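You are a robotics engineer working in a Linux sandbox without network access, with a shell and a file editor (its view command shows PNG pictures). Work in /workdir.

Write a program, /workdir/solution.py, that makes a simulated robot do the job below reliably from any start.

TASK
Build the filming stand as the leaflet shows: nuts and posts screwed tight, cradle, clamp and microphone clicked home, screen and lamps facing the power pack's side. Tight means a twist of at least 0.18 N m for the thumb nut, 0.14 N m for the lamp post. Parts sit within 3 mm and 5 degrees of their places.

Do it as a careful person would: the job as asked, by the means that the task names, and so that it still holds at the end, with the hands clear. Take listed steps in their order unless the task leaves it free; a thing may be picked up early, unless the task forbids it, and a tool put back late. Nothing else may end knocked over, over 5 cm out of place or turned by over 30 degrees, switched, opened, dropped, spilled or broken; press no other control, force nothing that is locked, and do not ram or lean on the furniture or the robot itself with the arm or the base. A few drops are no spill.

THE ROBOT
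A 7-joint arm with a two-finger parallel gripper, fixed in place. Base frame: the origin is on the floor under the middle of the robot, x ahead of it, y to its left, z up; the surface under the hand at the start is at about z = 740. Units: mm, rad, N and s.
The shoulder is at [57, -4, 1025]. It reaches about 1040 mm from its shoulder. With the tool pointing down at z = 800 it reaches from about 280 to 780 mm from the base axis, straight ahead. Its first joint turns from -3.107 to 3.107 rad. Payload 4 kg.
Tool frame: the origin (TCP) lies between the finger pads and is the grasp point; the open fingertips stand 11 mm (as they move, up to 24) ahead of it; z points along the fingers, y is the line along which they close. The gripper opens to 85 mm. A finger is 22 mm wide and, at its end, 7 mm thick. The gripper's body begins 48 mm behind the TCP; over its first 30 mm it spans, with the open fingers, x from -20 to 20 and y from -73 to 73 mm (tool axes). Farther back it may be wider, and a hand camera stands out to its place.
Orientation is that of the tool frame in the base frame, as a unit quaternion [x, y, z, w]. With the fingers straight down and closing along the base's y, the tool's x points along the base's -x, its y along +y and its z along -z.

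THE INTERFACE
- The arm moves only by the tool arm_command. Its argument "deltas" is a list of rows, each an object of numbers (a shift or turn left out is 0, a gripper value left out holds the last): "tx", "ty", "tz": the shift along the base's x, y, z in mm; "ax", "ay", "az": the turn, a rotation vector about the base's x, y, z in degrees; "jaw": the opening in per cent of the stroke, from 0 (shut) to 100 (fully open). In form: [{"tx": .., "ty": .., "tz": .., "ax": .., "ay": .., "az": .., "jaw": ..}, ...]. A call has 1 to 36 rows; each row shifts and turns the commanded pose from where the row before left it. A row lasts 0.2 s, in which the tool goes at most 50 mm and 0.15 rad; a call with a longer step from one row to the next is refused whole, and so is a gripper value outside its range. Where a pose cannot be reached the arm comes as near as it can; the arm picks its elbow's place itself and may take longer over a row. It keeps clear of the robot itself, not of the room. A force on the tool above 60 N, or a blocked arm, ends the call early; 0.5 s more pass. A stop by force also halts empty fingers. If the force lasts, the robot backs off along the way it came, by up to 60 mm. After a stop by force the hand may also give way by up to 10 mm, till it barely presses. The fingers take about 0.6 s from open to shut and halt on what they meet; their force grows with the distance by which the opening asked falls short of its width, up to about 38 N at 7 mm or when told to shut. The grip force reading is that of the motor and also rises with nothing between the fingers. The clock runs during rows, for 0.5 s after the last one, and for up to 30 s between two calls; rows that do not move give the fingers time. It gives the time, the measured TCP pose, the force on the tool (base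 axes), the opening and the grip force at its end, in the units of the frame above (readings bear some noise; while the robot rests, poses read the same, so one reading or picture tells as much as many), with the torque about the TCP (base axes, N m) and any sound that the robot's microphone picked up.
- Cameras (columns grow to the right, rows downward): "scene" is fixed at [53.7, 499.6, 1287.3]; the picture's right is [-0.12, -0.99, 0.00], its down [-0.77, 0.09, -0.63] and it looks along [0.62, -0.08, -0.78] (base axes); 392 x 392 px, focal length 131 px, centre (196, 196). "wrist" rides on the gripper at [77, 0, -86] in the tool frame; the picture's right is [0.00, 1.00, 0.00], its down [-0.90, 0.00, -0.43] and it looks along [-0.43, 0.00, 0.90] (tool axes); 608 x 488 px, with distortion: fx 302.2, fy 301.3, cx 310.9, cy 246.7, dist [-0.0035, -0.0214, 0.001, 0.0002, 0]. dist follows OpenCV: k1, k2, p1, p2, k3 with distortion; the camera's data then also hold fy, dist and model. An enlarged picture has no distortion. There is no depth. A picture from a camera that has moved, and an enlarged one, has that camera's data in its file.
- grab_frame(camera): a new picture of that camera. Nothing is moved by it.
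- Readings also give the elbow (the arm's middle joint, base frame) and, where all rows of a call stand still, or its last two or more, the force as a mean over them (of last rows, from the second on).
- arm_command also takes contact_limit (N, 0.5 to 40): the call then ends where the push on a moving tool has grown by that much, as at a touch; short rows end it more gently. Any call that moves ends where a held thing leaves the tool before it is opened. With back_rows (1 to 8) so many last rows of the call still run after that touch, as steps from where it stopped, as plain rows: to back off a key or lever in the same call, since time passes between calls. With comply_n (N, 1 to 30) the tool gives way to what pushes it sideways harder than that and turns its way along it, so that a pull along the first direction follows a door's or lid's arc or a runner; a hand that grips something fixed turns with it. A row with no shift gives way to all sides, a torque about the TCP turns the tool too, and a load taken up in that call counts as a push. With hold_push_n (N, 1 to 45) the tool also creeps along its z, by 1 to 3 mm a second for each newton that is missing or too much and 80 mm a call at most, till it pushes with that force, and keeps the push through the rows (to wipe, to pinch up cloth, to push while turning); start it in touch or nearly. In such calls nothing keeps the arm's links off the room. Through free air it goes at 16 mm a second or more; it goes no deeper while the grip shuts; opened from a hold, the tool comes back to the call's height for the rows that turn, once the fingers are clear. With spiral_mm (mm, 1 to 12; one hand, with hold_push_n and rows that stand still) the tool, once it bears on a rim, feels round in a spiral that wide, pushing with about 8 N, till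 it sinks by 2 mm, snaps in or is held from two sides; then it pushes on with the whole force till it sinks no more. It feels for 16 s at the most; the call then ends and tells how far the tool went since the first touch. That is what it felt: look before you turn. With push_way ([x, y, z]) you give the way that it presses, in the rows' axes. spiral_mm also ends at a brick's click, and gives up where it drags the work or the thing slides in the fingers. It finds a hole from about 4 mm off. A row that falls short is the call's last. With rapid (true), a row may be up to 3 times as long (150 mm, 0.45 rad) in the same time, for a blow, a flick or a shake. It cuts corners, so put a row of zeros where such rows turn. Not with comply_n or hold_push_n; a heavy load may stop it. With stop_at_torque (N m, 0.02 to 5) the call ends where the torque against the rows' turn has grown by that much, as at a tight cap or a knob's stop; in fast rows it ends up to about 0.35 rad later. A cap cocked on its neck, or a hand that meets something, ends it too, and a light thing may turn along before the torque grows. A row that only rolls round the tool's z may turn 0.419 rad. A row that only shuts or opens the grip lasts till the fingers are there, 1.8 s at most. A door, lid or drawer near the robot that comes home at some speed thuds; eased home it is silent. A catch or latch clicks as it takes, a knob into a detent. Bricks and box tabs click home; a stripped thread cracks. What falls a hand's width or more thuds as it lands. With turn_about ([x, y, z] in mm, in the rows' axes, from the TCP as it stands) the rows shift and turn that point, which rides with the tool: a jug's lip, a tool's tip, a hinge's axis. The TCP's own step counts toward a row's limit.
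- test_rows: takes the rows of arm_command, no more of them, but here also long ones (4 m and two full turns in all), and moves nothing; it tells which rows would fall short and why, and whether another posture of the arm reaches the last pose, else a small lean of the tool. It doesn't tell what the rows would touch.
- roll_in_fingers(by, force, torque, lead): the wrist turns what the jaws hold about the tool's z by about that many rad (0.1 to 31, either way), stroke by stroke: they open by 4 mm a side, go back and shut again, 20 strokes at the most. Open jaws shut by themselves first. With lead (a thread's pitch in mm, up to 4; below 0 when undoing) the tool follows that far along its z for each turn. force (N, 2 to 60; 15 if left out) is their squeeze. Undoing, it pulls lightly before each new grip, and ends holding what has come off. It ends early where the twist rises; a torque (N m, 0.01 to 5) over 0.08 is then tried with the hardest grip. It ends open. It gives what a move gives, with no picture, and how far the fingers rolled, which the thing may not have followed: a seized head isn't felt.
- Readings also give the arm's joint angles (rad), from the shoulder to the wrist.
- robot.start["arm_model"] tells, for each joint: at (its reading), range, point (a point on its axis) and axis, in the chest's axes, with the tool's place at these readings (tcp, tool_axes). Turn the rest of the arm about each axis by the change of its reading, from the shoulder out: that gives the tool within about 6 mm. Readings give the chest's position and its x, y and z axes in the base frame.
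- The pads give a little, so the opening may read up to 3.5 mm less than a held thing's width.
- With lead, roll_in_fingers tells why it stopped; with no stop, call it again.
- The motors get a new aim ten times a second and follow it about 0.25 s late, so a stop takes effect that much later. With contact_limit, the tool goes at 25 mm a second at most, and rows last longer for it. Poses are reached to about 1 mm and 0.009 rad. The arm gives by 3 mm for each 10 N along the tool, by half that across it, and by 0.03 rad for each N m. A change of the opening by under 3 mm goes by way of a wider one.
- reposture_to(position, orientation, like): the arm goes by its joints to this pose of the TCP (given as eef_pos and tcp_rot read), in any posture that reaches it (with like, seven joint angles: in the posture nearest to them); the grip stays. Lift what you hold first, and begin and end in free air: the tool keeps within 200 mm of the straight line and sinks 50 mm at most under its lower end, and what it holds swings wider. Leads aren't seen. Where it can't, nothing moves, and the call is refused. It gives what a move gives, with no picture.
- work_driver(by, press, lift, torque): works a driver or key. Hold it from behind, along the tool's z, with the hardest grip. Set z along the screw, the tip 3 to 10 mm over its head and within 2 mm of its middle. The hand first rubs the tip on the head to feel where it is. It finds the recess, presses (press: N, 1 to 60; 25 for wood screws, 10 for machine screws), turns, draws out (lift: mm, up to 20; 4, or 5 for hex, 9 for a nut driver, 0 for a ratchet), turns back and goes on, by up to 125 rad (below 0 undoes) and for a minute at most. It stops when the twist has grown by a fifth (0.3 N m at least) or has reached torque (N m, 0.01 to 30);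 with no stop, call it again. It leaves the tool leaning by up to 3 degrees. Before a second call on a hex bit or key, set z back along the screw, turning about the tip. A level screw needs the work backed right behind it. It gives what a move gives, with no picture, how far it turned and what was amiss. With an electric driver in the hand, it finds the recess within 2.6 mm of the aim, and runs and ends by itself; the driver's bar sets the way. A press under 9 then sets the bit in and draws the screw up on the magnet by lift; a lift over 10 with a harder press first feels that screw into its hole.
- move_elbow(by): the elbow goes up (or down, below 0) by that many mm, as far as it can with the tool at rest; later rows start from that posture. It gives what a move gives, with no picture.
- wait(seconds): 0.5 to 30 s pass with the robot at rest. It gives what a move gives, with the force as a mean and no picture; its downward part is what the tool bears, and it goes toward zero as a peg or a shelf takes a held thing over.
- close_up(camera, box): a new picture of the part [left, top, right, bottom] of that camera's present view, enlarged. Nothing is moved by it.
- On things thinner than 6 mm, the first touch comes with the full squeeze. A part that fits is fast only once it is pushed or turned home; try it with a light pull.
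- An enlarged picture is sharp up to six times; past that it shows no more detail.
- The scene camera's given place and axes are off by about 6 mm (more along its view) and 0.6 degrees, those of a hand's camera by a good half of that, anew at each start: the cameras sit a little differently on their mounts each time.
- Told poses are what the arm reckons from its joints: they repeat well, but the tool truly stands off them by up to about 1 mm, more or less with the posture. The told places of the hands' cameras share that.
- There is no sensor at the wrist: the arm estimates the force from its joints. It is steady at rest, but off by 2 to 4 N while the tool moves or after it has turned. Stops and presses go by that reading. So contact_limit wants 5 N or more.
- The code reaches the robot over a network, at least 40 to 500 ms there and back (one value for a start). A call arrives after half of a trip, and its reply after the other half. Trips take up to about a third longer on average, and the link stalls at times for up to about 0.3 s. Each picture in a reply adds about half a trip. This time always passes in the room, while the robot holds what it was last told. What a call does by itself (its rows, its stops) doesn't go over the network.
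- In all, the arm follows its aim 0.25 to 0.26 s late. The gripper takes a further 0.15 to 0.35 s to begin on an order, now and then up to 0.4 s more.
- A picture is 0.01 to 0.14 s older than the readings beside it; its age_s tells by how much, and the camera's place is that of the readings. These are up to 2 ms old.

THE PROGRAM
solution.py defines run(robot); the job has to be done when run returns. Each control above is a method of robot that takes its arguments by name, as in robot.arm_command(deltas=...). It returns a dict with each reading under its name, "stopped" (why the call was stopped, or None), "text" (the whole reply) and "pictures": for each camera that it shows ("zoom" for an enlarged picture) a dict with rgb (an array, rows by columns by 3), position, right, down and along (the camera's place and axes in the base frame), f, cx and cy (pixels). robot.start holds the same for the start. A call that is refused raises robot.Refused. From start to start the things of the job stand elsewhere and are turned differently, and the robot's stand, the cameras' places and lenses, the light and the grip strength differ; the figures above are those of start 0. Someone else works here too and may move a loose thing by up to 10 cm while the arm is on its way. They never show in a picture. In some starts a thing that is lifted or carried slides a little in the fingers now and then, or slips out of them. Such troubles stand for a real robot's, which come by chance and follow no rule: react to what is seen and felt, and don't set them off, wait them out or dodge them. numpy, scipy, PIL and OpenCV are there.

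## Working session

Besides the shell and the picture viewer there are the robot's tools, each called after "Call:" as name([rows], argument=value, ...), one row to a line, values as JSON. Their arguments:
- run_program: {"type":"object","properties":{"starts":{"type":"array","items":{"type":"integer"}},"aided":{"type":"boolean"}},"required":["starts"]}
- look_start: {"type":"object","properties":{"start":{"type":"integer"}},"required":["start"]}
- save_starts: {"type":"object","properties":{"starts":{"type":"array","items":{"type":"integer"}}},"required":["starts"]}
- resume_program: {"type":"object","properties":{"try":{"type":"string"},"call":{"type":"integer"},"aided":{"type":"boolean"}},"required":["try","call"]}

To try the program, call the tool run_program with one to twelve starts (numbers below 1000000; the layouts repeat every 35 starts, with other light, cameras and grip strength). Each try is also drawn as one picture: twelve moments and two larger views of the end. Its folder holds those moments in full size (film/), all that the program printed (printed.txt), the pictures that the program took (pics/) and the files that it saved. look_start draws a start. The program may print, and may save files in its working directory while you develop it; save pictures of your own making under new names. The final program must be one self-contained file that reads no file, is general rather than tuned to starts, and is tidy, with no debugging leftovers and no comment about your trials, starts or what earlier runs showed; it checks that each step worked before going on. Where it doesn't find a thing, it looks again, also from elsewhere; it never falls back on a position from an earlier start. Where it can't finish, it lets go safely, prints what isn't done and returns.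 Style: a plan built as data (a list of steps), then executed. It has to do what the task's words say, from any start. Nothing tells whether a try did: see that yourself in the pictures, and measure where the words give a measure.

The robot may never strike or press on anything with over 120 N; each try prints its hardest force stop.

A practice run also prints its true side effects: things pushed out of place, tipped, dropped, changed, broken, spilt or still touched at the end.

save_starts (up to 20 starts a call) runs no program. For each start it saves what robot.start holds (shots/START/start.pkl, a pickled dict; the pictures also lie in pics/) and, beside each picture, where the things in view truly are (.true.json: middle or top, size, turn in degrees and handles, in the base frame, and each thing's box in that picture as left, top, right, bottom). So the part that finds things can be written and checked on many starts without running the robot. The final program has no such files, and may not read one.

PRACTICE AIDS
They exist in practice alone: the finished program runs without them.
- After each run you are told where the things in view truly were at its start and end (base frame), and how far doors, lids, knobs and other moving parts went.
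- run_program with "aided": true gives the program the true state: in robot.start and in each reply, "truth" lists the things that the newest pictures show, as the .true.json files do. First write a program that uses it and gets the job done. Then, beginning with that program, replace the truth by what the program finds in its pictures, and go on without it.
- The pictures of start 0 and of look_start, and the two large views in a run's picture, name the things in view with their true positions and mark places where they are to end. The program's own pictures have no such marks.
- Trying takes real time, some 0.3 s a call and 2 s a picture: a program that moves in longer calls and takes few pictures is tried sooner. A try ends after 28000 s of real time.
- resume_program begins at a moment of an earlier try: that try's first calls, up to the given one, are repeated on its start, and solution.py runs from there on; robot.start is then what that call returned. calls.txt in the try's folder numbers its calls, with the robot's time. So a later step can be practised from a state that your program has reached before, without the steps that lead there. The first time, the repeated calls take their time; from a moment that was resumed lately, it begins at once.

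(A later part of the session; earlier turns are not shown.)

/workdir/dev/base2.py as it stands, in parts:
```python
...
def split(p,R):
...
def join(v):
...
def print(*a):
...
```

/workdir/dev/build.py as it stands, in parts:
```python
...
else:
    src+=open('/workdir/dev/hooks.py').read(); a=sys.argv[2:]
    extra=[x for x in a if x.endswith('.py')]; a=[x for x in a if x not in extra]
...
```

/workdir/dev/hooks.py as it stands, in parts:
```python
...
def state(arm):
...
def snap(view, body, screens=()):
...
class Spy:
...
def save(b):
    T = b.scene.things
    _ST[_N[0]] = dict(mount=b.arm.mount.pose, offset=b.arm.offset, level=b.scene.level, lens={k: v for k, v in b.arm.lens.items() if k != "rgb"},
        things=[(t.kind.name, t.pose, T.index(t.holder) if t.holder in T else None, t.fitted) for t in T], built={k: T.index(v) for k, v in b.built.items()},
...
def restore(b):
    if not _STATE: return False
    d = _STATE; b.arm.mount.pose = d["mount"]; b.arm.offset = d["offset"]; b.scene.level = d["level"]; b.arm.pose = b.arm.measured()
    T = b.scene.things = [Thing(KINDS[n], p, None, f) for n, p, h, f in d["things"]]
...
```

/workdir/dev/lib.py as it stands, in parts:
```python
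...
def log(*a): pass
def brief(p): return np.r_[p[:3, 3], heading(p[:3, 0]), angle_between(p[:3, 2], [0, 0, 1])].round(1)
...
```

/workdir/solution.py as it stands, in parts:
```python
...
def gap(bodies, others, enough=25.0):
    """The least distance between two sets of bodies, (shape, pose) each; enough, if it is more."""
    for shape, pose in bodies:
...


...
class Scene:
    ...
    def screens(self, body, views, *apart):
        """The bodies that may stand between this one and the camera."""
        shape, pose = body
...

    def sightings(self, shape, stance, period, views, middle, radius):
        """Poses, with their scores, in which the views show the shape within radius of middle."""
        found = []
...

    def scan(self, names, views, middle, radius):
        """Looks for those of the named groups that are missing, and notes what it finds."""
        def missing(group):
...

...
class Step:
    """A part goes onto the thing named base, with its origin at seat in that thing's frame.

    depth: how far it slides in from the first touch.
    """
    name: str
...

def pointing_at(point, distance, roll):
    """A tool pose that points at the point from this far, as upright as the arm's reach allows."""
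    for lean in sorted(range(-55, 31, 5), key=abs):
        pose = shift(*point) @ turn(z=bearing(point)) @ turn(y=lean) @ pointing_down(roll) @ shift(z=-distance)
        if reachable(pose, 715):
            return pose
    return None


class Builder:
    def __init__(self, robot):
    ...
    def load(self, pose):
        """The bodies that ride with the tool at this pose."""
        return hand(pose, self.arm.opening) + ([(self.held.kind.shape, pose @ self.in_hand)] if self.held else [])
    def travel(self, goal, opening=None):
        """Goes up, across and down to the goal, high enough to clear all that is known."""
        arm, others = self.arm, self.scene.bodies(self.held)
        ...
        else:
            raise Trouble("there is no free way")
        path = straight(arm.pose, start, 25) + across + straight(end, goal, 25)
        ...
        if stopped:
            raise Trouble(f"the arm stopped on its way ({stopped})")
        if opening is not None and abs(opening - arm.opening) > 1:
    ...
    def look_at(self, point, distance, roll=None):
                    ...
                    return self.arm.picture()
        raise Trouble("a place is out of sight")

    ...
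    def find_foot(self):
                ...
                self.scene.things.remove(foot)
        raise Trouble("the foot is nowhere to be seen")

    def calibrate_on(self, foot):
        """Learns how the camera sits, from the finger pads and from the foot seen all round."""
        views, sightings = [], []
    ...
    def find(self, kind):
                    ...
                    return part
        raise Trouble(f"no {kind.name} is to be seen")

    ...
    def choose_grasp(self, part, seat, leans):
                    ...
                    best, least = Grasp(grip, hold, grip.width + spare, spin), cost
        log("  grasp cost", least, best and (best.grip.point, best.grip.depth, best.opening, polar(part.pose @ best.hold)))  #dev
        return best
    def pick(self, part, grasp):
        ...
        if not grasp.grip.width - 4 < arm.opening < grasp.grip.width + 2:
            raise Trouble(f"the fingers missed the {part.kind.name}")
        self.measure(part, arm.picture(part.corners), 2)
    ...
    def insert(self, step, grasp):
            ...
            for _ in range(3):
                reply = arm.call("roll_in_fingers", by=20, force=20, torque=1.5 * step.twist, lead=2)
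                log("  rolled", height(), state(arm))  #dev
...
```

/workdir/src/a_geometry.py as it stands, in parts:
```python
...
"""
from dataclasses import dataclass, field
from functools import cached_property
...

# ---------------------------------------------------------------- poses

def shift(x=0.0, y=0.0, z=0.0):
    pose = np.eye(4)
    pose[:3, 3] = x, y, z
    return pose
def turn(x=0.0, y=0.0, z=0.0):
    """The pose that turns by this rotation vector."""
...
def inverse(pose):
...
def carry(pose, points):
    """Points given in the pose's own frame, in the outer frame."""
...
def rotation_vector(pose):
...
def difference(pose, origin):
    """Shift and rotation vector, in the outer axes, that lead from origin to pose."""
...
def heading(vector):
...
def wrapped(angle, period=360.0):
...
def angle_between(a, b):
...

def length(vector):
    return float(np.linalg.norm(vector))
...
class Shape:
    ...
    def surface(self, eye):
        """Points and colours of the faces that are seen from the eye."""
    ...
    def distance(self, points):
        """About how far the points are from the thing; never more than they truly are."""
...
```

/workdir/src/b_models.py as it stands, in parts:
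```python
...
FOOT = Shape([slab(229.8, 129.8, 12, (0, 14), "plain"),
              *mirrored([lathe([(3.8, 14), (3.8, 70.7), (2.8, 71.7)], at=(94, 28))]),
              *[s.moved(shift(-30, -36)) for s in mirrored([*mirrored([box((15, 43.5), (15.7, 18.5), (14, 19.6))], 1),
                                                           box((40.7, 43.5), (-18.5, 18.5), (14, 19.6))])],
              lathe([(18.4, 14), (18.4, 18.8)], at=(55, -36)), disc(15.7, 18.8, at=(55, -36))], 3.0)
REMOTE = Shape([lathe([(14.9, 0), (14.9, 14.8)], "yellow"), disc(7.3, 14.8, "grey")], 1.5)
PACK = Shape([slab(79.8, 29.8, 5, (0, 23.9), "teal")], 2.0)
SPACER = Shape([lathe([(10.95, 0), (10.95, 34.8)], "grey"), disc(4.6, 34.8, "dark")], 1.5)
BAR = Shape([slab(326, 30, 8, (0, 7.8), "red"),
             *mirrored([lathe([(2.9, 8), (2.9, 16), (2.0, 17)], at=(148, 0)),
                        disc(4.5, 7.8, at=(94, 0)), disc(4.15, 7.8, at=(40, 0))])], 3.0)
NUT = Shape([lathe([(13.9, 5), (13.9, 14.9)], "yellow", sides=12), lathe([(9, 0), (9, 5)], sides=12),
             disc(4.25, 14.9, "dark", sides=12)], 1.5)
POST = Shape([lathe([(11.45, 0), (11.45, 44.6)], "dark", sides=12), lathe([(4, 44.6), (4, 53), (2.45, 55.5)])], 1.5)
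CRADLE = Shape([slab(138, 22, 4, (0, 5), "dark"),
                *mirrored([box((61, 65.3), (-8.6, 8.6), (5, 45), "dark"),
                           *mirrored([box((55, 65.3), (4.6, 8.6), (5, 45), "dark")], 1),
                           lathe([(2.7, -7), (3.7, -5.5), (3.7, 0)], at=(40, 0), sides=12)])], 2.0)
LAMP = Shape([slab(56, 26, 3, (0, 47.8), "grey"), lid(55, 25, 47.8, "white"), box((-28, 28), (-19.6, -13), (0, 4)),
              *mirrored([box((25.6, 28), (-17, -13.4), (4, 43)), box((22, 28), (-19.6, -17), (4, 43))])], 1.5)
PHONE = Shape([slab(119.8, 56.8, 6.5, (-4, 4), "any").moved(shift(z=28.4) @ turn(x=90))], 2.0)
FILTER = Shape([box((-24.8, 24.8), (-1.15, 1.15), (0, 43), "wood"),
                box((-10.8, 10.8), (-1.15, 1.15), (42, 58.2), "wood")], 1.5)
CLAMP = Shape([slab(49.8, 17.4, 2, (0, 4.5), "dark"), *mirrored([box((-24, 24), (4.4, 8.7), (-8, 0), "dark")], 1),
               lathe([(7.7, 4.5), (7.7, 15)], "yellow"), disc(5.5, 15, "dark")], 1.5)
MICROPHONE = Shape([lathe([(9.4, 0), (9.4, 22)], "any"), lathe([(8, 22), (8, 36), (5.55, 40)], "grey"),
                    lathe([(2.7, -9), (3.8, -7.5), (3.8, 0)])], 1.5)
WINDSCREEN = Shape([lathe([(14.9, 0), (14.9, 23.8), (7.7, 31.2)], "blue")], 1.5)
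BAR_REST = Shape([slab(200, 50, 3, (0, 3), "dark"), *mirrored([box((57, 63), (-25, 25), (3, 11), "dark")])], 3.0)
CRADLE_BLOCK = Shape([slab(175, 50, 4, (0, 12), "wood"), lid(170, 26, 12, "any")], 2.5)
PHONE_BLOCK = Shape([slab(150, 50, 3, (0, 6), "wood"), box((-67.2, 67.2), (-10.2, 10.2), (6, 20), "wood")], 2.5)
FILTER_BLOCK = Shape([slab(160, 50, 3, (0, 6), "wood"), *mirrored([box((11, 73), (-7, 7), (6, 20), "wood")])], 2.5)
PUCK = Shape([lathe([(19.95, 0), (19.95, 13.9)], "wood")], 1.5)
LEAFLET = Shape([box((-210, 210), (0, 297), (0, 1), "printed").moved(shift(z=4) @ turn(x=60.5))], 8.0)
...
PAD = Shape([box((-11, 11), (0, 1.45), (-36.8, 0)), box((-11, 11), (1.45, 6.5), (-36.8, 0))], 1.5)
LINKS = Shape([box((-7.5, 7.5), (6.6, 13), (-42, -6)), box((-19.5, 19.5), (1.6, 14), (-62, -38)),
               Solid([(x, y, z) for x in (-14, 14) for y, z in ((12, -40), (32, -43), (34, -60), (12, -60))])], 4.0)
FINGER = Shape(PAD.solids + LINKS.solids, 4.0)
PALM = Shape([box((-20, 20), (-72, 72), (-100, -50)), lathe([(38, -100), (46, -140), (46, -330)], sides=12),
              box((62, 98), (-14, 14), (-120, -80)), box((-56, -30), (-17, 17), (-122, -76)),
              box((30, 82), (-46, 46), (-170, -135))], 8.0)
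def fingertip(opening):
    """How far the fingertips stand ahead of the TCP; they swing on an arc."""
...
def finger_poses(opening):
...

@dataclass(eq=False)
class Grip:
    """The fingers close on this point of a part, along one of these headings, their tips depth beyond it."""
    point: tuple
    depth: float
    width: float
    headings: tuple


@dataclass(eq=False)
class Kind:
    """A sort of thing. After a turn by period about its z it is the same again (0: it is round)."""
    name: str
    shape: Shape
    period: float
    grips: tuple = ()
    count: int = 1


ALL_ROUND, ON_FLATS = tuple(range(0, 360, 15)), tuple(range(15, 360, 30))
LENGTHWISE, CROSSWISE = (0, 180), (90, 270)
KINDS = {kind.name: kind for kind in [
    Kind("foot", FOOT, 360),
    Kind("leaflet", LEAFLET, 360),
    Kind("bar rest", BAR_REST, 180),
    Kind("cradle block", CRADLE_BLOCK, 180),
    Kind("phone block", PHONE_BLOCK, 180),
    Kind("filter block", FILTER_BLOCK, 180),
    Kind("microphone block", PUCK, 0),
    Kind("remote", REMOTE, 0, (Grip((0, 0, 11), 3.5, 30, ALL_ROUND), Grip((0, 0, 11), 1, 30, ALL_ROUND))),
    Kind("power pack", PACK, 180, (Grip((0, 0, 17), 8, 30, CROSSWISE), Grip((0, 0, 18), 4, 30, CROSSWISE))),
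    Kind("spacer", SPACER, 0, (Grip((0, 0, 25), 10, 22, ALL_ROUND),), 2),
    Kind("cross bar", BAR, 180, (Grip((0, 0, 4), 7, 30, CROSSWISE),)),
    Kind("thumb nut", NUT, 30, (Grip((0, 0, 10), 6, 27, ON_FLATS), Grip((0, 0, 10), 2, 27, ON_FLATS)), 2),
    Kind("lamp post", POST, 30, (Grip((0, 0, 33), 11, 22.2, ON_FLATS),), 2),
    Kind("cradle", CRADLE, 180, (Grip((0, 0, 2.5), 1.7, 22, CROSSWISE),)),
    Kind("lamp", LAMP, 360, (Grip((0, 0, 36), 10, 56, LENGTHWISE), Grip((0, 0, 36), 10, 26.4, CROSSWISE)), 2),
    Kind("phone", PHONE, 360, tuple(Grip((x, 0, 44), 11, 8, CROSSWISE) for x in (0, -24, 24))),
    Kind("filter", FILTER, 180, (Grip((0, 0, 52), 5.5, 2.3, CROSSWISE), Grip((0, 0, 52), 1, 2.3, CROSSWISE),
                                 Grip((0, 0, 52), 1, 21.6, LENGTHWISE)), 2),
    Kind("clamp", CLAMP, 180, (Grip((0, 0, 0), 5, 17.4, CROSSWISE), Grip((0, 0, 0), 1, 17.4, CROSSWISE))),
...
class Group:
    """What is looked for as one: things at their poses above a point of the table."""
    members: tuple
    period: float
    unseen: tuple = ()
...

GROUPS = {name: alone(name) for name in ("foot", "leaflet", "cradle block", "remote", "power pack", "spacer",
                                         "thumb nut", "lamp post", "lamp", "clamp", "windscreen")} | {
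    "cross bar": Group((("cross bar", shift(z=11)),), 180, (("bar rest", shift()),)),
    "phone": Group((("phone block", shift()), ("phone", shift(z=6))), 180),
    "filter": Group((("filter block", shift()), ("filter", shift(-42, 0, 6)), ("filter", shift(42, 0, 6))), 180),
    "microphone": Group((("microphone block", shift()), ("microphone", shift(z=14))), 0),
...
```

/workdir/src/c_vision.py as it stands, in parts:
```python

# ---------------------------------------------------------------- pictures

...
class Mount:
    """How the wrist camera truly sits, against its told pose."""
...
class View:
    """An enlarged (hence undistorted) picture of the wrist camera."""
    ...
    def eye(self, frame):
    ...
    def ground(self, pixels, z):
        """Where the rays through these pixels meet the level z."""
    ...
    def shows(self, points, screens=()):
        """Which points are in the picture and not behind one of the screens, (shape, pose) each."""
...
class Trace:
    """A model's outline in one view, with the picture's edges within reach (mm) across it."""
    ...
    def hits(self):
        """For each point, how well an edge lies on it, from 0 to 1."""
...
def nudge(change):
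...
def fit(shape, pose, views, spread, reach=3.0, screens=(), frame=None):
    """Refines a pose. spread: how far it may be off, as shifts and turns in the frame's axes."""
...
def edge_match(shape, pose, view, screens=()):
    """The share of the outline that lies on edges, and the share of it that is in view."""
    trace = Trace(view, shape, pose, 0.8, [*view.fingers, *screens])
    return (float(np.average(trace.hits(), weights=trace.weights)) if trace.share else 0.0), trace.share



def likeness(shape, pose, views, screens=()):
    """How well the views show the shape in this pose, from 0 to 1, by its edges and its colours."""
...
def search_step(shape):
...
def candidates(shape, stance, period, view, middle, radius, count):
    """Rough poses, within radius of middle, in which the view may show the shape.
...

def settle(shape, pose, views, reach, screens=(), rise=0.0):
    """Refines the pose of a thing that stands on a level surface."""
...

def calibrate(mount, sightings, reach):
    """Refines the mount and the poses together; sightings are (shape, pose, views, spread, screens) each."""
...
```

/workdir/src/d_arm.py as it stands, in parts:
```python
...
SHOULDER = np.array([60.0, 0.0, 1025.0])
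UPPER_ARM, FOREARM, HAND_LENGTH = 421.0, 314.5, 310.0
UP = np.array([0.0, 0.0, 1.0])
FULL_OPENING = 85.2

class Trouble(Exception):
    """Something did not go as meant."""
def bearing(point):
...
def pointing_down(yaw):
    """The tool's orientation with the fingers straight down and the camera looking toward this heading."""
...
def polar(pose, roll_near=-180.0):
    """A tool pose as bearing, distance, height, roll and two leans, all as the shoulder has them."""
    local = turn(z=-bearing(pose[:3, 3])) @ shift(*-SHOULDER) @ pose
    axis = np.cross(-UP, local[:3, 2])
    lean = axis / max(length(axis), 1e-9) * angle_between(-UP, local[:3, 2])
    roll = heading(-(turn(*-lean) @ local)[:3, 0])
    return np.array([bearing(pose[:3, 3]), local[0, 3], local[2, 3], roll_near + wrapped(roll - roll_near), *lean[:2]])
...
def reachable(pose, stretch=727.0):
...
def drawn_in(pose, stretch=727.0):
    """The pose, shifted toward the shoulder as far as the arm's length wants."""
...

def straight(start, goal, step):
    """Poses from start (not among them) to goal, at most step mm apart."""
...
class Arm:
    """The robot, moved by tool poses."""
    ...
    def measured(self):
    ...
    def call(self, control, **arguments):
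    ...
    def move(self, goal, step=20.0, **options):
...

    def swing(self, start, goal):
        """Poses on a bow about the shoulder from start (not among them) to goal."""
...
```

```bash
cd /workdir && cp -r src dev/src_010 && python3 - <<'E'
s=open('src/a_geometry.py').read()
s=s.replace('''def length(vector):''','''def turn_onto(a, b):
    """The least turn that brings the direction a onto b."""
    axis = np.cross(a, b)
    return turn(*(axis / length(axis) if length(axis) > 1e-9 else np.array([1.0, 0, 0])) * angle_between(a, b))


def length(vector):''')
s=s.replace('''# ---------------------------------------------------------------- poses
''','''# ---------------------------------------------------------------- poses

UP = np.array([0.0, 0.0, 1.0])

''')
open('src/a_geometry.py','w').write(s)

s=open('src/b_models.py').read()
a=s.index('@dataclass(eq=False)\nclass Kind'); b=s.index('@dataclass(eq=False)\nclass Group')
s=s[:a]+'''@dataclass(eq=False)
class Kind:
    """A sort of thing. After a turn by period about its z it is the same again (0: it is round)."""
    name: str
    shape: Shape
    period: float
    grips: tuple = ()
    count: int = 1
    two_faced: bool = False

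    @property
    def twins(self):
        return [turn(z=angle) for angle in range(0, 360, self.period or 15)]

    @cached_property
    def stances(self):
        """The poses in which it can rest on the level z = 0."""
        corners, centre = self.shape.corners, self.shape.spots.mean(axis=0)
        planes = ConvexHull(corners).equations
        depths = -(planes[:, :3] @ centre + planes[:, 3])
        sides = [turn(z=90 + angle)[:3, 0] for angle in range(0, max(self.period, 1), 90)]
        found = []
        for way in (-UP, *sides, UP):
            face = np.argmax(planes[:, :3] @ way / depths)
            pose = shift(z=-planes[face, 3]) @ turn_onto(planes[face, :3], -UP)
            placed = carry(pose, corners)
            if min(cv2.minAreaRect(placed[placed[:, 2] < 0.3, :2].astype(np.float32))[1]) > 0.25 * depths[face]:
                found.append(pose)
        return found


ALL_ROUND, ON_FLATS = tuple(range(0, 360, 15)), tuple(range(15, 360, 30))
LENGTHWISE, CROSSWISE = (0, 180), (90, 270)
KINDS = {kind.name: kind for kind in [
    Kind("foot", FOOT, 360),
    Kind("leaflet", LEAFLET, 360),
    Kind("bar rest", BAR_REST, 180),
    Kind("cradle block", CRADLE_BLOCK, 180),
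    Kind("phone block", PHONE_BLOCK, 180),
    Kind("filter block", FILTER_BLOCK, 180),
    Kind("microphone block", PUCK, 0),
    Kind("remote", REMOTE, 0, (Grip((0, 0, 11), 3.5, 30, ALL_ROUND),)),
    Kind("power pack", PACK, 180, (Grip((0, 0, 17), 8, 30, CROSSWISE), Grip((0, 0, 17), 8, 80, LENGTHWISE))),
    Kind("spacer", SPACER, 0, (Grip((0, 0, 25), 10, 22, ALL_ROUND),), 2),
    Kind("cross bar", BAR, 180, (Grip((0, 0, 4), 7, 30, CROSSWISE),)),
    Kind("thumb nut", NUT, 30, (Grip((0, 0, 10), 6, 27, ON_FLATS),), 2),
    Kind("lamp post", POST, 30, (Grip((0, 0, 33), 11, 22.2, ON_FLATS),), 2),
    Kind("cradle", CRADLE, 180, (Grip((0, 0, 2.5), 1.7, 22, CROSSWISE),)),
    Kind("lamp", LAMP, 360, (Grip((0, 0, 36), 10, 56, LENGTHWISE), Grip((0, 0, 36), 10, 26.4, CROSSWISE)), 2, True),
    Kind("phone", PHONE, 360, tuple(Grip((x, 0, 44), 11, 8, CROSSWISE) for x in (0, -24, 24)), 1, True),
    Kind("filter", FILTER, 180, (Grip((0, 0, 52), 5.5, 2.3, CROSSWISE), Grip((0, 0, 52), 5.5, 21.6, LENGTHWISE)), 2, True),
    Kind("clamp", CLAMP, 180, (Grip((0, 0, 0), 5, 17.4, CROSSWISE), Grip((0, 0, 2), 5, 49.8, LENGTHWISE))),
    Kind("microphone", MICROPHONE, 0, (Grip((0, 0, 14), 8, 18.8, ALL_ROUND),)),
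    Kind("windscreen", WINDSCREEN, 0, (Grip((0, 0, 15), 8, 30, ALL_ROUND),)),
]}


'''+s[b:]
s=s.replace('''("foot", "leaflet", "cradle block", "remote", "power pack", "spacer",
                                         "thumb nut", "lamp post", "lamp", "clamp", "windscreen")} | {
''','''("foot", "cradle block", "remote", "power pack", "spacer", "thumb nut",
                                         "lamp post", "lamp", "clamp", "windscreen")} | {
    "leaflet": Group((("leaflet", shift()),), 50),
''').replace('''things at their poses above a point of the table."""
    members: tuple
    period: float''','''things at their poses above a point of the table, turned within a fan of headings."""
    members: tuple
    fan: float''')
open('src/b_models.py','w').write(s)

s=open('src/c_vision.py').read()
a=s.index('def settle('); b=s.index('def calibrate(')
s=s[:a]+'''def settle(shape, pose, views, reach, screens=(), rise=0.0, tilt=0.0, spin=None):
    """Refines the pose of a thing that stands on a level surface."""
    spin = np.degrees(reach / shape.radius) if spin is None else spin
    return fit(shape, pose, views, (reach, reach, rise, tilt, tilt, spin), reach, screens, shift(*pose[:3, 3]))


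def red_strips(view, level):
    """Middles of the red patches that, at this level, have about the cross bar's size; the likeliest first."""
    red, green, blue = cv2.split(view.rgb.astype(np.float32) + 4)
    found = []
    for ratio in (1.5, 2.0, 2.6):
        mask = (red > ratio * np.maximum(green, blue)) & (green - blue < 0.22 * (red - blue))
        _, labels, sizes, _ = cv2.connectedComponentsWithStats(mask.astype(np.uint8))
        for label in np.flatnonzero(sizes[1:, cv2.CC_STAT_AREA] >= 20) + 1:
            points = view.ground(np.argwhere(labels == label)[:, ::-1], level)
            middle, sides, _ = cv2.minAreaRect(points[:, :2].astype(np.float32))
            miss = np.abs(np.sort(sides)[::-1] - (BAR.high - BAR.low)[:2]) @ [1 / 60, 1 / 15]
            found.append((miss, np.array([*middle, level])))
    return [middle for miss, middle in sorted(found, key=lambda item: item[0]) if miss < 3]


'''+s[b:]
s=s.replace("trace.share\n\n\n\ndef likeness","trace.share\n\n\ndef likeness")
open('src/c_vision.py','w').write(s)

s=open('src/d_arm.py').read()
s=s.replace("UP = np.array([0.0, 0.0, 1.0])\n","")
s=s.replace('''    axis = np.cross(-UP, local[:3, 2])
    lean = axis / max(length(axis), 1e-9) * angle_between(-UP, local[:3, 2])
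''','''    lean = rotation_vector(turn_onto(-UP, local[:3, 2]))
''')
s=s.replace('''def straight(start''','''def pointing_at(point, distance, roll):
    """A tool pose that points at the point from this far, as upright as the arm's reach allows."""
    for lean in sorted(range(-55, 31, 5), key=abs):
        pose = shift(*point) @ turn(z=bearing(point)) @ turn(y=lean) @ pointing_down(roll) @ shift(z=-distance)
        if reachable(pose, 715):
            return pose
    return None


def straight(start''')
s=s.replace('''    def swing(self''','''    def roll(self, angle, lead=0.0, step=23.0, **options):
        """Turns the tool about its own axis, advancing by lead for a full turn."""
        angles = np.linspace(0, angle, int(abs(angle) / step) + 2)[1:]
        return self.follow([self.pose @ turn(z=a) @ shift(z=lead * a / 360) for a in angles], **options)

    def unfold(self):
        """Brings an arm that is bent over backward into the usual posture, with its first joint toward the tool."""
        joints, around = self.reply["joint angles"], bearing(self.pose[:3, 3])
        if min(joints[1::2]) < 0 and abs(wrapped(np.degrees(joints[0]) + around)) > 60 or min(joints[3::2]) < 0:
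            pose = shift(*self.pose[:3, 3]) @ shift(z=60) @ pointing_down(around - 90)
            self.call("reposture_to", position=pose[:3, 3].tolist(),
                      orientation=Rotation.from_matrix(pose[:3, :3]).as_quat().tolist(),
                      like=[float(-np.radians(around)), 0.3, 0, 1.4, 0, 1.4, 1.6])

    def swing(self''')
open('src/d_arm.py','w').write(s)
E
cat > src/e_scene.py <<'E'


# ---------------------------------------------------------------- what is known of the table

@dataclass(eq=False)
class Thing:
    """holder is the thing that it sits in or on, if any."""
    kind: Kind
    pose: np.ndarray
    holder: "Thing" = None
    fitted: bool = False

    @property
    def body(self):
        return self.kind.shape, self.pose

    @property
    def middle(self):
        return carry(self.pose, self.kind.shape.middle)

    @property
    def corners(self):
        return carry(self.pose, self.kind.shape.corners)


def gap(bodies, others, enough=25.0):
    """The least distance between two sets of bodies, (shape, pose) each; enough, if it is more."""
    for shape, pose in bodies:
        for other, other_pose in others:
            between = inverse(pose) @ other_pose
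            if length(carry(between, other.middle) - shape.middle) - shape.radius - other.radius < enough:
                for one, points in ((shape, carry(between, other.skin)), (other, carry(inverse(between), shape.skin))):
                    near = points[np.maximum(one.low - points, points - one.high).max(axis=1) < enough]
                    enough = min(enough, one.distance(near).min(initial=enough))
    return enough


def lowest(bodies):
    return min(carry(pose, shape.corners)[:, 2].min() for shape, pose in bodies)


def hand(pose, *openings):
    return [(PALM, pose)] + [(FINGER, pose @ finger) for opening in openings
                             for finger in finger_poses(min(opening, FULL_OPENING))]


class Scene:
    """level is the table's height, front the heading of the foot's long side."""

    def __init__(self):
        self.level = 740.0
        self.front = 0.0
        self.things = []

    def named(self, name):
        return [thing for thing in self.things if thing.kind.name == name]

    def lacks(self, name):
        return len(self.named(name)) < KINDS[name].count

    def bodies(self, *apart):
        return [thing.body for thing in self.things if thing not in apart]

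    def riders(self, thing):
        """All that sits in or on the thing."""
        return [each for rider in self.things if rider.holder is thing for each in (rider, *self.riders(rider))]

    def place(self, thing, pose):
        for rider in self.riders(thing):
            rider.pose = pose @ inverse(thing.pose) @ rider.pose
        thing.pose = pose

    def forget(self, thing):
        gone = [thing, *self.riders(thing)]
        self.things = [other for other in self.things if other not in gone]

    def screens(self, body, views, *apart):
        """The bodies that may stand between this one and the camera."""
        shape, pose = body
        sights = np.vstack([np.linspace(carry(pose, shape.middle), view.pose[:3, 3], 20) for view in views])
        return [(other, at) for other, at in self.bodies(*apart)
                if other.distance(carry(inverse(at), sights)).min() < shape.radius + 5]

    def measure(self, thing, views, reach, least=0.0, **freedom):
        """Corrects a standing thing's pose by the views, unless it scores under least in them. Tells its score."""
        screens = self.screens(thing.body, views, thing)
        if not thing.kind.period and abs(thing.pose[2, 2]) > 0.9:
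            freedom["spin"] = 0
        pose = settle(*thing.body, views, reach, screens, **freedom)
        score = likeness(thing.kind.shape, pose, views, screens)
        log("   measure", thing.kind.name, len(views), difference(pose, thing.pose), score, edge_match(thing.kind.shape, pose, views[-1], screens), snap(views[-1], (thing.kind.shape, pose), screens))  #dev
        if score >= least:
            self.place(thing, pose)
        return score

    def review(self, view, middle):
        """Checks the loose things near middle against the view; forgets those that are gone, and tells them."""
        gone = []
        for thing in list(self.things):
            if not thing.fitted and thing.kind.grips and length(thing.middle - middle) < 140:
                share = edge_match(*thing.body, view, self.screens(thing.body, [view], thing))[1]
                if share > 0.4 and self.measure(thing, [view], 4, 0.4) < 0.27:
                    gone.append(thing)
        for thing in gone:
            holder = thing.holder
            moved = holder in self.things and not holder.fitted and self.measure(holder, [view], 4, 0.4) < 0.27
            self.forget(holder if moved else thing)
        return gone

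    def sightings(self, shape, stance, fan, views, middle, radius):
        """Poses, with their scores, in which the views show the shape within radius of middle."""
        found = []
        for view in views:
            for pose in candidates(shape, turn(z=self.front - fan / 2) @ stance, fan, view, middle, radius, 3):
                pose = settle(shape, pose, [view], search_step(shape))
                known = any(length(pose[:3, 3] - other[:3, 3]) < 2 and (fan < 360 or pose[:3, 0] @ other[:3, 0] > 0)
                            for _, other in found)
                if not known and likeness(shape, pose, [view]) > 0.3:
                    showing = [v for v in views if v is view or v.shows(pose[None, :3, 3])[0]]
                    pose = settle(shape, pose, showing, 2.0)
                    found.append((likeness(shape, pose, showing, self.screens((shape, pose), showing)), pose))
        return found

    def scan(self, names, views, middle, radius):
        """Looks for those of the named groups that are missing, and notes what it finds."""
        found = [(score, pose, GROUPS[name]) for name in names if self.lacks(name) for score, pose in self.sightings(
            GROUPS[name].shape, shift(z=self.level), GROUPS[name].fan, views, middle, radius)]
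        for score, pose, group in sorted(found, key=lambda item: -item[0]):
            things = [Thing(KINDS[name], pose @ at) for name, at in group.unseen + group.members]
            if score > 0.42 and self.lacks(things[0].kind.name) and gap([(group.shape, pose)], self.bodies(), 0) > -2:
                log("   found", group.members[0][0], score, brief(pose))  #dev
                self.things.append(things[0])
                for thing in sorted(things[1:], key=lambda t: -likeness(*t.body, views, [things[0].body])):
                    if self.lacks(thing.kind.name):
                        thing.holder = things[0]
                        self.things.append(thing)
        for block in self.named("cradle block"):
            top = self.level + CRADLE_BLOCK.high[2]
            self.scan_for(KINDS["cradle"], [shift(z=top), shift(z=top - CRADLE.low[2])], views, block.middle, 70, block)

    def scan_for(self, kind, stances, views, middle, radius, holder=None):
        """Notes a missing part in the likeliest of these stances."""
        if not self.lacks(kind.name):
            return
        found = [(score, pose) for stance in stances for score, pose in self.sightings(
            kind.shape, stance, kind.period if abs(stance[2, 2]) > 0.99 else 360, views, middle, radius)
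            if gap([(kind.shape, pose)], self.bodies(holder), 0) > -3]
        score, pose = max(found, key=lambda item: item[0], default=(0, None))
        log("   scan for", kind.name, [(round(s, 2), brief(p)) for s, p in sorted(found, key=lambda i: -i[0])[:4]])  #dev
        if score > 0.38:
            self.things.append(Thing(kind, pose, holder))

    def scan_fallen(self, kind, views, middle, radius):
        """Looks for a missing part on the table and on the foot, whichever way up it lies."""
        levels = self.level, self.level + FOOT.solids[0].corners[:, 2].max()
        self.scan_for(kind, [shift(z=level) @ stance for level in levels for stance in kind.stances], views, middle, radius)

    def free_places(self, part):
        """Points on the table among the known things, the roomiest and handiest first."""
        rim = ConvexHull([thing.middle[:2] for thing in self.things if thing.kind.name != "leaflet"])
        ticks = [np.arange(low, high, 20) for low, high in zip(rim.min_bound, rim.max_bound)]
        places = np.stack(np.meshgrid(*ticks, [self.level]), axis=-1).reshape(-1, 3)
        places = places[(places[:, :2] @ rim.equations[:, :2].T + rim.equations[:, 2]).max(axis=1) < -15]
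        room = np.min([shape.distance(carry(inverse(pose), places + 5 * UP)) for shape, pose in self.bodies(part)], axis=0)
        out = np.linalg.norm((places - SHOULDER)[:, :2], axis=1)
        merit = (np.minimum(room, part.kind.shape.radius + 50) - np.maximum(np.abs(out - 570) - 90, 0)
                 - np.linalg.norm(places - part.middle, axis=1) / 30)
        return [places[i] for i in np.argsort(-merit) if room[i] > part.kind.shape.radius + 8]
E
cat > src/f_builder.py <<'E'


# ---------------------------------------------------------------- grasps

@dataclass
class Grasp:
    """hold is the tool's pose in the part's frame; goal is the pose that the part is to be given."""
    grip: Grip
    hold: np.ndarray
    opening: float
    goal: np.ndarray


def grasp_poses(part, leans):
    """Tool poses at which the fingers close on the part, each with its cost and its grip, the cheapest first."""
    options = []
    for rank, grip in enumerate(part.kind.grips):
        for way in grip.headings:
            closing = (part.pose @ turn(z=way))[:3, 0]
            if abs(closing[2]) < 0.2:
                upright = shift(*carry(part.pose, grip.point)) @ pointing_down(heading(closing) - 90)
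                awkward = 10 * rank + abs(polar(upright)[3] + 180) / 60 + 100 * abs(closing[2])
                options += [(awkward + abs(lean) + 6 * abs(cant) + 2 * (grip.depth - depth), grip, upright, lean, cant, depth)
                            for lean in leans for cant in ((0, -4, 4, -8, 8) if len(leans) > 1 else (0,))
                            for depth in (grip.depth, grip.depth / 2, 0.5, -2.5)
                            if depth * np.cos(np.radians(lean)) + PAD.high[0] * np.sin(np.radians(abs(lean))) > 1.5]
    for cost, grip, upright, lean, cant, depth in sorted(options, key=lambda option: option[0]):
        yield cost, grip, upright @ turn(y=lean) @ turn(x=cant) @ shift(z=depth - fingertip(grip.width))


def squared(hold, grip):
    """The hold, once the pads have drawn the part into their middle and laid it flat against themselves."""
    closing = max((turn(z=way)[:3, 0] for way in grip.headings), key=lambda way: way @ hold[:3, 1])
    hold = shift(*grip.point) @ turn_onto(hold[:3, 1], closing) @ inverse(shift(*grip.point)) @ hold
    return hold @ shift(y=carry(inverse(hold), grip.point)[1])


def choose_grasp(scene, part, goals, leans):
    """The best grasp that is free both where the part is and at one of the goals, or None."""
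    all_others = scene.bodies(part, *scene.riders(part))
    others = scene.bodies(part, part.holder, *scene.riders(part))
    best, least = None, np.inf
    for cost, grip, pose in grasp_poses(part, leans):
        if cost >= least:
            break
        shut = hand(pose, grip.width)
        if (not reachable(pose) or not reachable(shift(z=20) @ pose, 729) or lowest(shut) < scene.level + 0.5
                or gap(shut, all_others, 1) < 0.3 or gap([(PALM, pose)], [part.body], 3) < 3):
            continue
        tightness, spare = min((2 * (12 - gap(hand(pose, grip.width + spare), others, 12)) + (20 - spare) / 2, spare)
                               for spare in (9, 20))
        if cost + tightness >= least or gap(hand(pose, grip.width + spare), others, 1) < 1:
            continue
        hold = inverse(part.pose) @ pose
        ends = [(goal @ squared(hold, grip), goal) for goal in goals]
        for end, goal in sorted(ends, key=lambda item: abs(polar(item[0])[3] + 170)):
            fingers = hand(end, grip.width, grip.width + 10)
            if reachable(end) and lowest(fingers) > scene.level + 0.5 and gap(fingers, all_others, 1) > 0.3:
                best, least = Grasp(grip, hold, min(grip.width + spare, FULL_OPENING), goal), cost + tightness
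                break
    log("  grasp cost", least, best and (best.grip.point, best.grip.width, best.opening, polar(part.pose @ best.hold)))  #dev
    return best


# ---------------------------------------------------------------- the work

ALL_LEANS = range(-50, 51, 5)


@dataclass
class Step:
    """A part goes onto the thing named base, with its origin at seat in that thing's frame.

    depth: how far it goes in from the first touch; thread: how much of that is screwed; twist: what makes it tight (N m).
    """
    name: str
    kind: str
    base: str
    seat: tuple
    depth: float
    click: bool = False
    thread: float = 0.0
    twist: float = 0.0


class Builder:
    def __init__(self, robot):
        self.arm = Arm(robot)
        self.scene = Scene()
        self.built = {}
        self.held = None
        self.grasp = None
        self.in_hand = None

    # ------------------------------------------------------------ getting about

    def load(self, pose):
        """The bodies that ride with the tool at this pose."""
        return hand(pose, self.arm.opening) + ([(self.held.kind.shape, pose @ self.in_hand)] if self.held else [])

    def travel(self, goal, opening=None):
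        """Goes up, across and down to the goal, high enough to clear all that is known."""
        arm, others = self.arm, self.scene.bodies(self.held)
        for height in range(75, 400, 25):
            start, end = (drawn_in(shift(z=max(0.0, self.scene.level + height - lowest(self.load(pose)))) @ pose)
                          for pose in (arm.pose, goal))
            across = arm.swing(start, end)
            if all(gap(self.load(pose), others, 14) >= 14 for pose in [start, *across]):
                break
        else:
            raise Trouble("there is no free way")
        path = straight(arm.pose, start, 25) + across + straight(end, goal, 25)
        stopped = arm.follow(path, opening)
        log("  travel", brief(goal), "height", height, "rows", len(path), stopped, state(arm) if stopped else "")  #dev
        self.feel_part()
        if stopped:
            raise Trouble(f"the arm stopped on its way ({stopped})")

    def look_at(self, point, distance, roll=None):
        """A wide view of the point from above, with the tool rolled as nearly as it can be."""
        wish = polar(self.arm.pose)[3] if roll is None else wrapped(roll + 180) - 180
        for roll in sorted(range(-340, -19, 20), key=lambda r: abs(r - wish)):
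            for farther in (0, 40, 80):
                pose = pointing_at(point, distance + farther, roll)
                if pose is not None and gap(self.load(pose) + hand(pose, FULL_OPENING), self.scene.bodies(self.held)) >= 25:
                    self.travel(pose, None if self.held else FULL_OPENING)
                    return self.arm.picture()
        raise Trouble("a place is out of sight")

    # ------------------------------------------------------------ finding things

    def work_places(self):
        """Points near the red cross bar, which shows from afar; the foot stands beside it."""
        arm, level = self.arm, self.scene.level
        under_hand = np.array([*arm.pose[:2, 3], level])
        strips = [strip for picture in arm.robot.start["pictures"].values()
                  for strip in red_strips(View(picture, Mount(), FULL_OPENING), level)[:1]]
        for strip in strips:
            yield strip - 110 * turn(z=bearing(strip))[:3, 0]
        for roll in (-30, -130, -230, -330):
            strips += red_strips(self.look_at(under_hand, 400, roll), level)[:1]
        for strip in (*strips[::-1], under_hand):
            for aside in (0, -50, 50):
                yield strip - 150 * turn(z=bearing(strip) + aside)[:3, 0]

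    def find_foot(self):
        for place in self.work_places():
            if 280 < length((place - SHOULDER)[:2]) < 800:
                self.scene.scan(["foot"], [self.look_at(place, 310, -70)], place, 260)
                for foot in self.scene.named("foot"):
                    if self.calibrate_on(foot):
                        self.built["foot"] = foot
                        foot.fitted = True
                        return
                    self.scene.forget(foot)
        raise Trouble("the foot is nowhere to be seen")

    def calibrate_on(self, foot):
        """Learns how the camera sits, from the finger pads and from the foot seen all round."""
        arm, views, sightings = self.arm, [], []
        for roll in (-80, -180, -280):
            views.append(self.look_at(foot.pose[:3, 3], 190, roll))
            if roll != -180:
                view = arm.picture(np.vstack([carry(pose, PAD.corners) for _, pose in views[-1].fingers]))
                links = [(LINKS, pose) for _, pose in view.fingers]
                sightings += [(PAD, pose, [view], (0.1, 0.1, 0.2, 0, 0, 0), links) for _, pose in view.fingers]
        for reach in (8, 8, 2):
            foot.pose = calibrate(arm.mount, [(FOOT, foot.pose, views, (8, 8, 3, 0, 0, 3), ())] + sightings, reach)[0]
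        match = np.mean([edge_match(*foot.body, view)[0] for view in views])
        log("mount", difference(arm.mount.pose, np.eye(4)), "foot", brief(foot.pose), match, [round(float(Trace(s[2][0], PAD, s[1], 0.8, s[4]).hits().mean()), 2) for s in sightings])  #dev
        if match < 0.5:
            arm.mount.pose = np.eye(4)
            return False
        self.scene.level, self.scene.front = foot.pose[2, 3], heading(foot.pose[:3, 0])
        return True

    def survey(self, distance=300, roll=-330):
        """Looks over the table round the foot and notes what stands there. Tells the views."""
        foot = self.built["foot"]
        spots = [(x, -110) for x in (-360, -120, 120, 360)] + [(x, 150) for x in (360, 120, -120, -360)]
        views = []
        for x, y in spots:
            with suppress(Trouble):
                views.append(self.look_at(carry(foot.pose, [x, y, 0]), distance, roll))
        self.scene.scan(GROUPS, views, foot.middle, 620)
        return views

    def seek(self, kind, place):
        """Looks for a part round the place where it was last."""
        place = np.array([*place[:2], self.scene.level])
        views = [self.look_at(place, 290, roll) for roll in (-120, -240)]
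        self.scene.scan([name for name in GROUPS if name.startswith(kind.name)], views, place, 200)
        self.scene.scan_fallen(kind, views, place, 240)

    def find_stand(self):
        """Corrects the pose of the foot with all that is built on it."""
        foot = self.built["foot"]
        views = [self.look_at(foot.middle, 260, roll) for roll in (-120, -240)]
        if self.scene.measure(foot, views, 6, 0.5) < 0.5:
            found = Scene().sightings(FOOT, shift(z=self.scene.level), 360, views, foot.middle, 150)
            score, pose = max(found, key=lambda item: item[0], default=(0, None))
            if score > likeness(*foot.body, views) + 0.1:
                self.scene.place(foot, pose)

    def study(self, part):
        """Measures a part from near by and checks its neighbours. Tells the views, or None if something had moved."""
        scene = self.scene
        views = [self.look_at(part.middle, 170)]
        gone = scene.review(views[0], part.middle)
        for thing in gone:
            log("  GONE", thing.kind.name)  #dev
            self.seek(thing.kind, thing.middle)
        if gone:
            return None
        if part.kind.two_faced:
            across = heading(part.pose[:3, 1]) - bearing(part.middle)
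            views += [self.look_at(part.middle, 85, across + side) for side in (0, 180)]
            scene.measure(part, views, 3, 0.3, rise=1, tilt=1)
        return views

    def find(self, kind):
        """A loose part of this kind, with the views in which it was measured."""
        for sweep in (None, None, None, (300, -180), None, (220, -60), None):
            loose = [part for part in self.scene.named(kind.name) if not part.fitted]
            if loose:
                views = self.study(loose[0])
                if views:
                    return loose[0], views
            elif sweep:
                self.scene.scan_fallen(kind, self.survey(*sweep), self.built["foot"].middle, 620)
        raise Trouble(f"no {kind.name} is to be seen")

    # ------------------------------------------------------------ holding

    def close_on(self, part, grasp, views):
        arm, scene = self.arm, self.scene
        self.travel(part.pose @ grasp.hold @ shift(z=-42), grasp.opening)
        for last in (False, True):
            views = [*views, arm.picture(part.corners)]
            before = part.middle
            if not last and (scene.measure(part, views[-1:], 3, 0.3) < 0.3 or length(part.middle - before) > 4):
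                raise Trouble(f"the {part.kind.name} has moved")
            scene.measure(part, views, 2, rise=1)
            if not last and arm.move(part.pose @ grasp.hold, 4, contact_limit=10):
                log("  blocked", difference(arm.pose, part.pose @ grasp.hold), state(arm))  #dev
                if length(difference(arm.pose, part.pose @ grasp.hold)[:3]) > 3:
                    raise Trouble(f"something is in the way to the {part.kind.name}")
        arm.stay(3, opening=0)
        arm.pose = arm.measured()
        log("  shut", difference(inverse(arm.pose) @ part.pose, inverse(grasp.hold)), state(arm))  #dev
        if not max(grasp.grip.width - 4, grasp.grip.width / 2) < arm.opening < grasp.grip.width + 2.5:
            arm.stay(opening=grasp.opening)
            raise Trouble(f"the fingers missed the {part.kind.name}")
        self.held, self.grasp = part, grasp
        self.in_hand = inverse(squared(inverse(part.pose) @ arm.pose, grasp.grip))

    def lift(self, height):
        stopped = self.arm.move(drawn_in(shift(z=height) @ self.arm.pose, 730), 5, contact_limit=16)
        log("  lifted", stopped, state(self.arm))  #dev
        self.feel_part()
        if stopped:
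            raise Trouble(f"the {self.held.kind.name} is caught")
        self.held.holder = None

    def feel_part(self):
        if self.held and self.arm.opening < 0.55 * self.grasp.grip.width:
            raise Trouble(f"the {self.held.kind.name} has slipped out")

    def watch_part(self, view):
        """Follows a part that has slid in the fingers."""
        part = self.held
        shape = part.kind.shape
        frame = view.tool @ shift(*carry(self.in_hand, self.grasp.grip.point))

        def fitted(change, spread, reach):
            pose = fit(shape, frame @ change @ inverse(frame) @ view.tool @ self.in_hand, [view], spread, reach, frame=frame)
            return edge_match(shape, pose, view)[0], pose

        kept = fitted(np.eye(4), (0.1, 0.1, 0.1, 0.1, 0.2, 0.2), 0.5)[0]
        changes = [shift(z=z) @ turn(y=pitch) for z in (0, -3, 3, 7) for pitch in (0, -7, 7)]
        match, pose = max((fitted(change, (0.7, 0.1, 2, 0.1, 4, 0.2), 3) for change in changes[:1 if kept > 0.65 else None]),
                          key=lambda item: item[0])
        log("   hold", "SLID" if match > kept + 0.12 else "", difference(inverse(view.tool) @ pose, self.in_hand), kept, match, snap(view, (shape, pose)))  #dev
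        if match > kept + 0.12:
            self.in_hand = inverse(view.tool) @ pose
        part.pose = view.tool @ self.in_hand

    def height_over(self, goal):
        return (self.arm.measured() @ self.in_hand)[2, 3] - goal[2, 3]

    def over(self, goal, height):
        """The tool pose that holds the part this high above the goal."""
        return shift(z=height) @ goal @ inverse(self.in_hand)

    def lower(self, goal, heights, force=7.0):
        """Lowers the part by way of these heights, till it touches."""
        stopped = self.arm.follow([self.over(goal, height) for height in heights], contact_limit=force)
        log("  lowered", bool(stopped), difference(self.arm.measured() @ self.in_hand, goal), state(self.arm))  #dev
        self.feel_part()

    def let_go(self, pose):
        """Leaves the part, which now has this pose, and draws the hand back."""
        self.scene.place(self.held, pose)
        self.held = None
        self.arm.stay(opening=self.grasp.grip.width + 10)
        self.draw_back()

    def draw_back(self):
        self.arm.move(drawn_in(self.arm.pose @ shift(z=-45)), 8)

    def set_down(self, goal):
        arm, part = self.arm, self.held
        self.travel(self.over(goal, 40))
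        self.watch_part(arm.picture(carry(arm.pose @ self.in_hand, part.kind.shape.corners), 10))
        self.lower(goal, [*range(40, 5, -5), *np.arange(4, -8, -1.5)])
        if self.height_over(goal) > 8:
            raise Trouble("something lies where the part was to be set down")
        self.let_go(goal)

    def take(self, step):
        """Takes a part in a grasp that suits its seat; one that is too far or has toppled is set down anew first."""
        kind = KINDS[step.kind]
        for _ in range(4):
            part, views = self.find(kind)
            seats = [self.seat_of(step) @ twin for twin in kind.twins]
            direct = choose_grasp(self.scene, part, seats, [0] if step.thread else ALL_LEANS)
            self.close_on(part, direct or self.choose_regrasp(part), views)
            self.lift(step.depth + 10 if part.holder and part.holder.fitted else 20)
            if direct:
                return
            self.set_down(self.grasp.goal)
        raise Trouble(f"the {kind.name} can't be brought into a good grasp")

    def choose_regrasp(self, part):
        """A grasp to stand the part upright in a free place, or else to lay it on its side there."""
        for stance in part.kind.stances:
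            if stance[2, 2] > min(part.pose[2, 2] + 0.5, 0.9):
                for place in self.scene.free_places(part)[:9:4]:
                    goals = [shift(*place) @ turn(z=yaw) @ shift(*-carry(stance, part.kind.shape.middle)[:2]) @ stance
                             for yaw in range(0, 360, 45)]
                    grasp = choose_grasp(self.scene, part, goals, ALL_LEANS)
                    if grasp:
                        return grasp
        raise Trouble(f"the {part.kind.name} can't be grasped where it is")

    # ------------------------------------------------------------ fitting

    def seat_of(self, step):
        base = self.built[step.base]
        guide = base if base.kind.period >= 180 else self.built["foot"]
        return shift(*carry(base.pose, step.seat)) @ turn(z=heading(guide.pose[:3, 0]))

    def goal_of(self, step):
        """That one of the seat's like poses which the grasp was chosen for."""
        seats = [self.seat_of(step) @ twin for twin in KINDS[step.kind].twins]
        return max(seats, key=lambda seat: seat[:3, 0] @ self.grasp.goal[:3, 0])

    def aim(self, step, doubting):
        """Brings the part just above its seat, with both measured in the same pictures."""
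        arm, shape, base = self.arm, self.held.kind.shape, self.built[step.base]
        views = []
        self.travel(self.over(self.goal_of(step), max(step.depth + 28, self.scene.level + 75 - self.seat_of(step)[2, 3])))
        for height in (step.depth + 7, step.depth + 3):
            seat = carry(self.goal_of(step), shape.corners * [1, 1, 0])
            views.append(arm.picture(np.vstack([seat, carry(arm.pose @ self.in_hand, shape.corners)]), 18))
            self.watch_part(views[-1])
            views[-1].fingers.append(self.held.body)
            self.scene.measure(base, views, 2, spin=1 if base.kind.name == "lamp" else 0.1)
            match, share = edge_match(*base.body, views[-1], self.scene.screens(base.body, views, base))
            if doubting and share > 0.1 and match < 0.3:
                raise Trouble(f"the {step.base} has moved")
            arm.move(self.over(self.goal_of(step), height), 5, contact_limit=10)
            self.feel_part()
        arm.pose = arm.measured()

    def insert(self, step):
        """Lowers the part onto its seat or its thread; where it bears on a rim, it feels for the way in."""
        arm, goal = self.arm, self.goal_of(step)

        def home():
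            return "snap" in arm.heard if step.click else self.height_over(goal) < step.thread + 1.8

        arm.heard = ""
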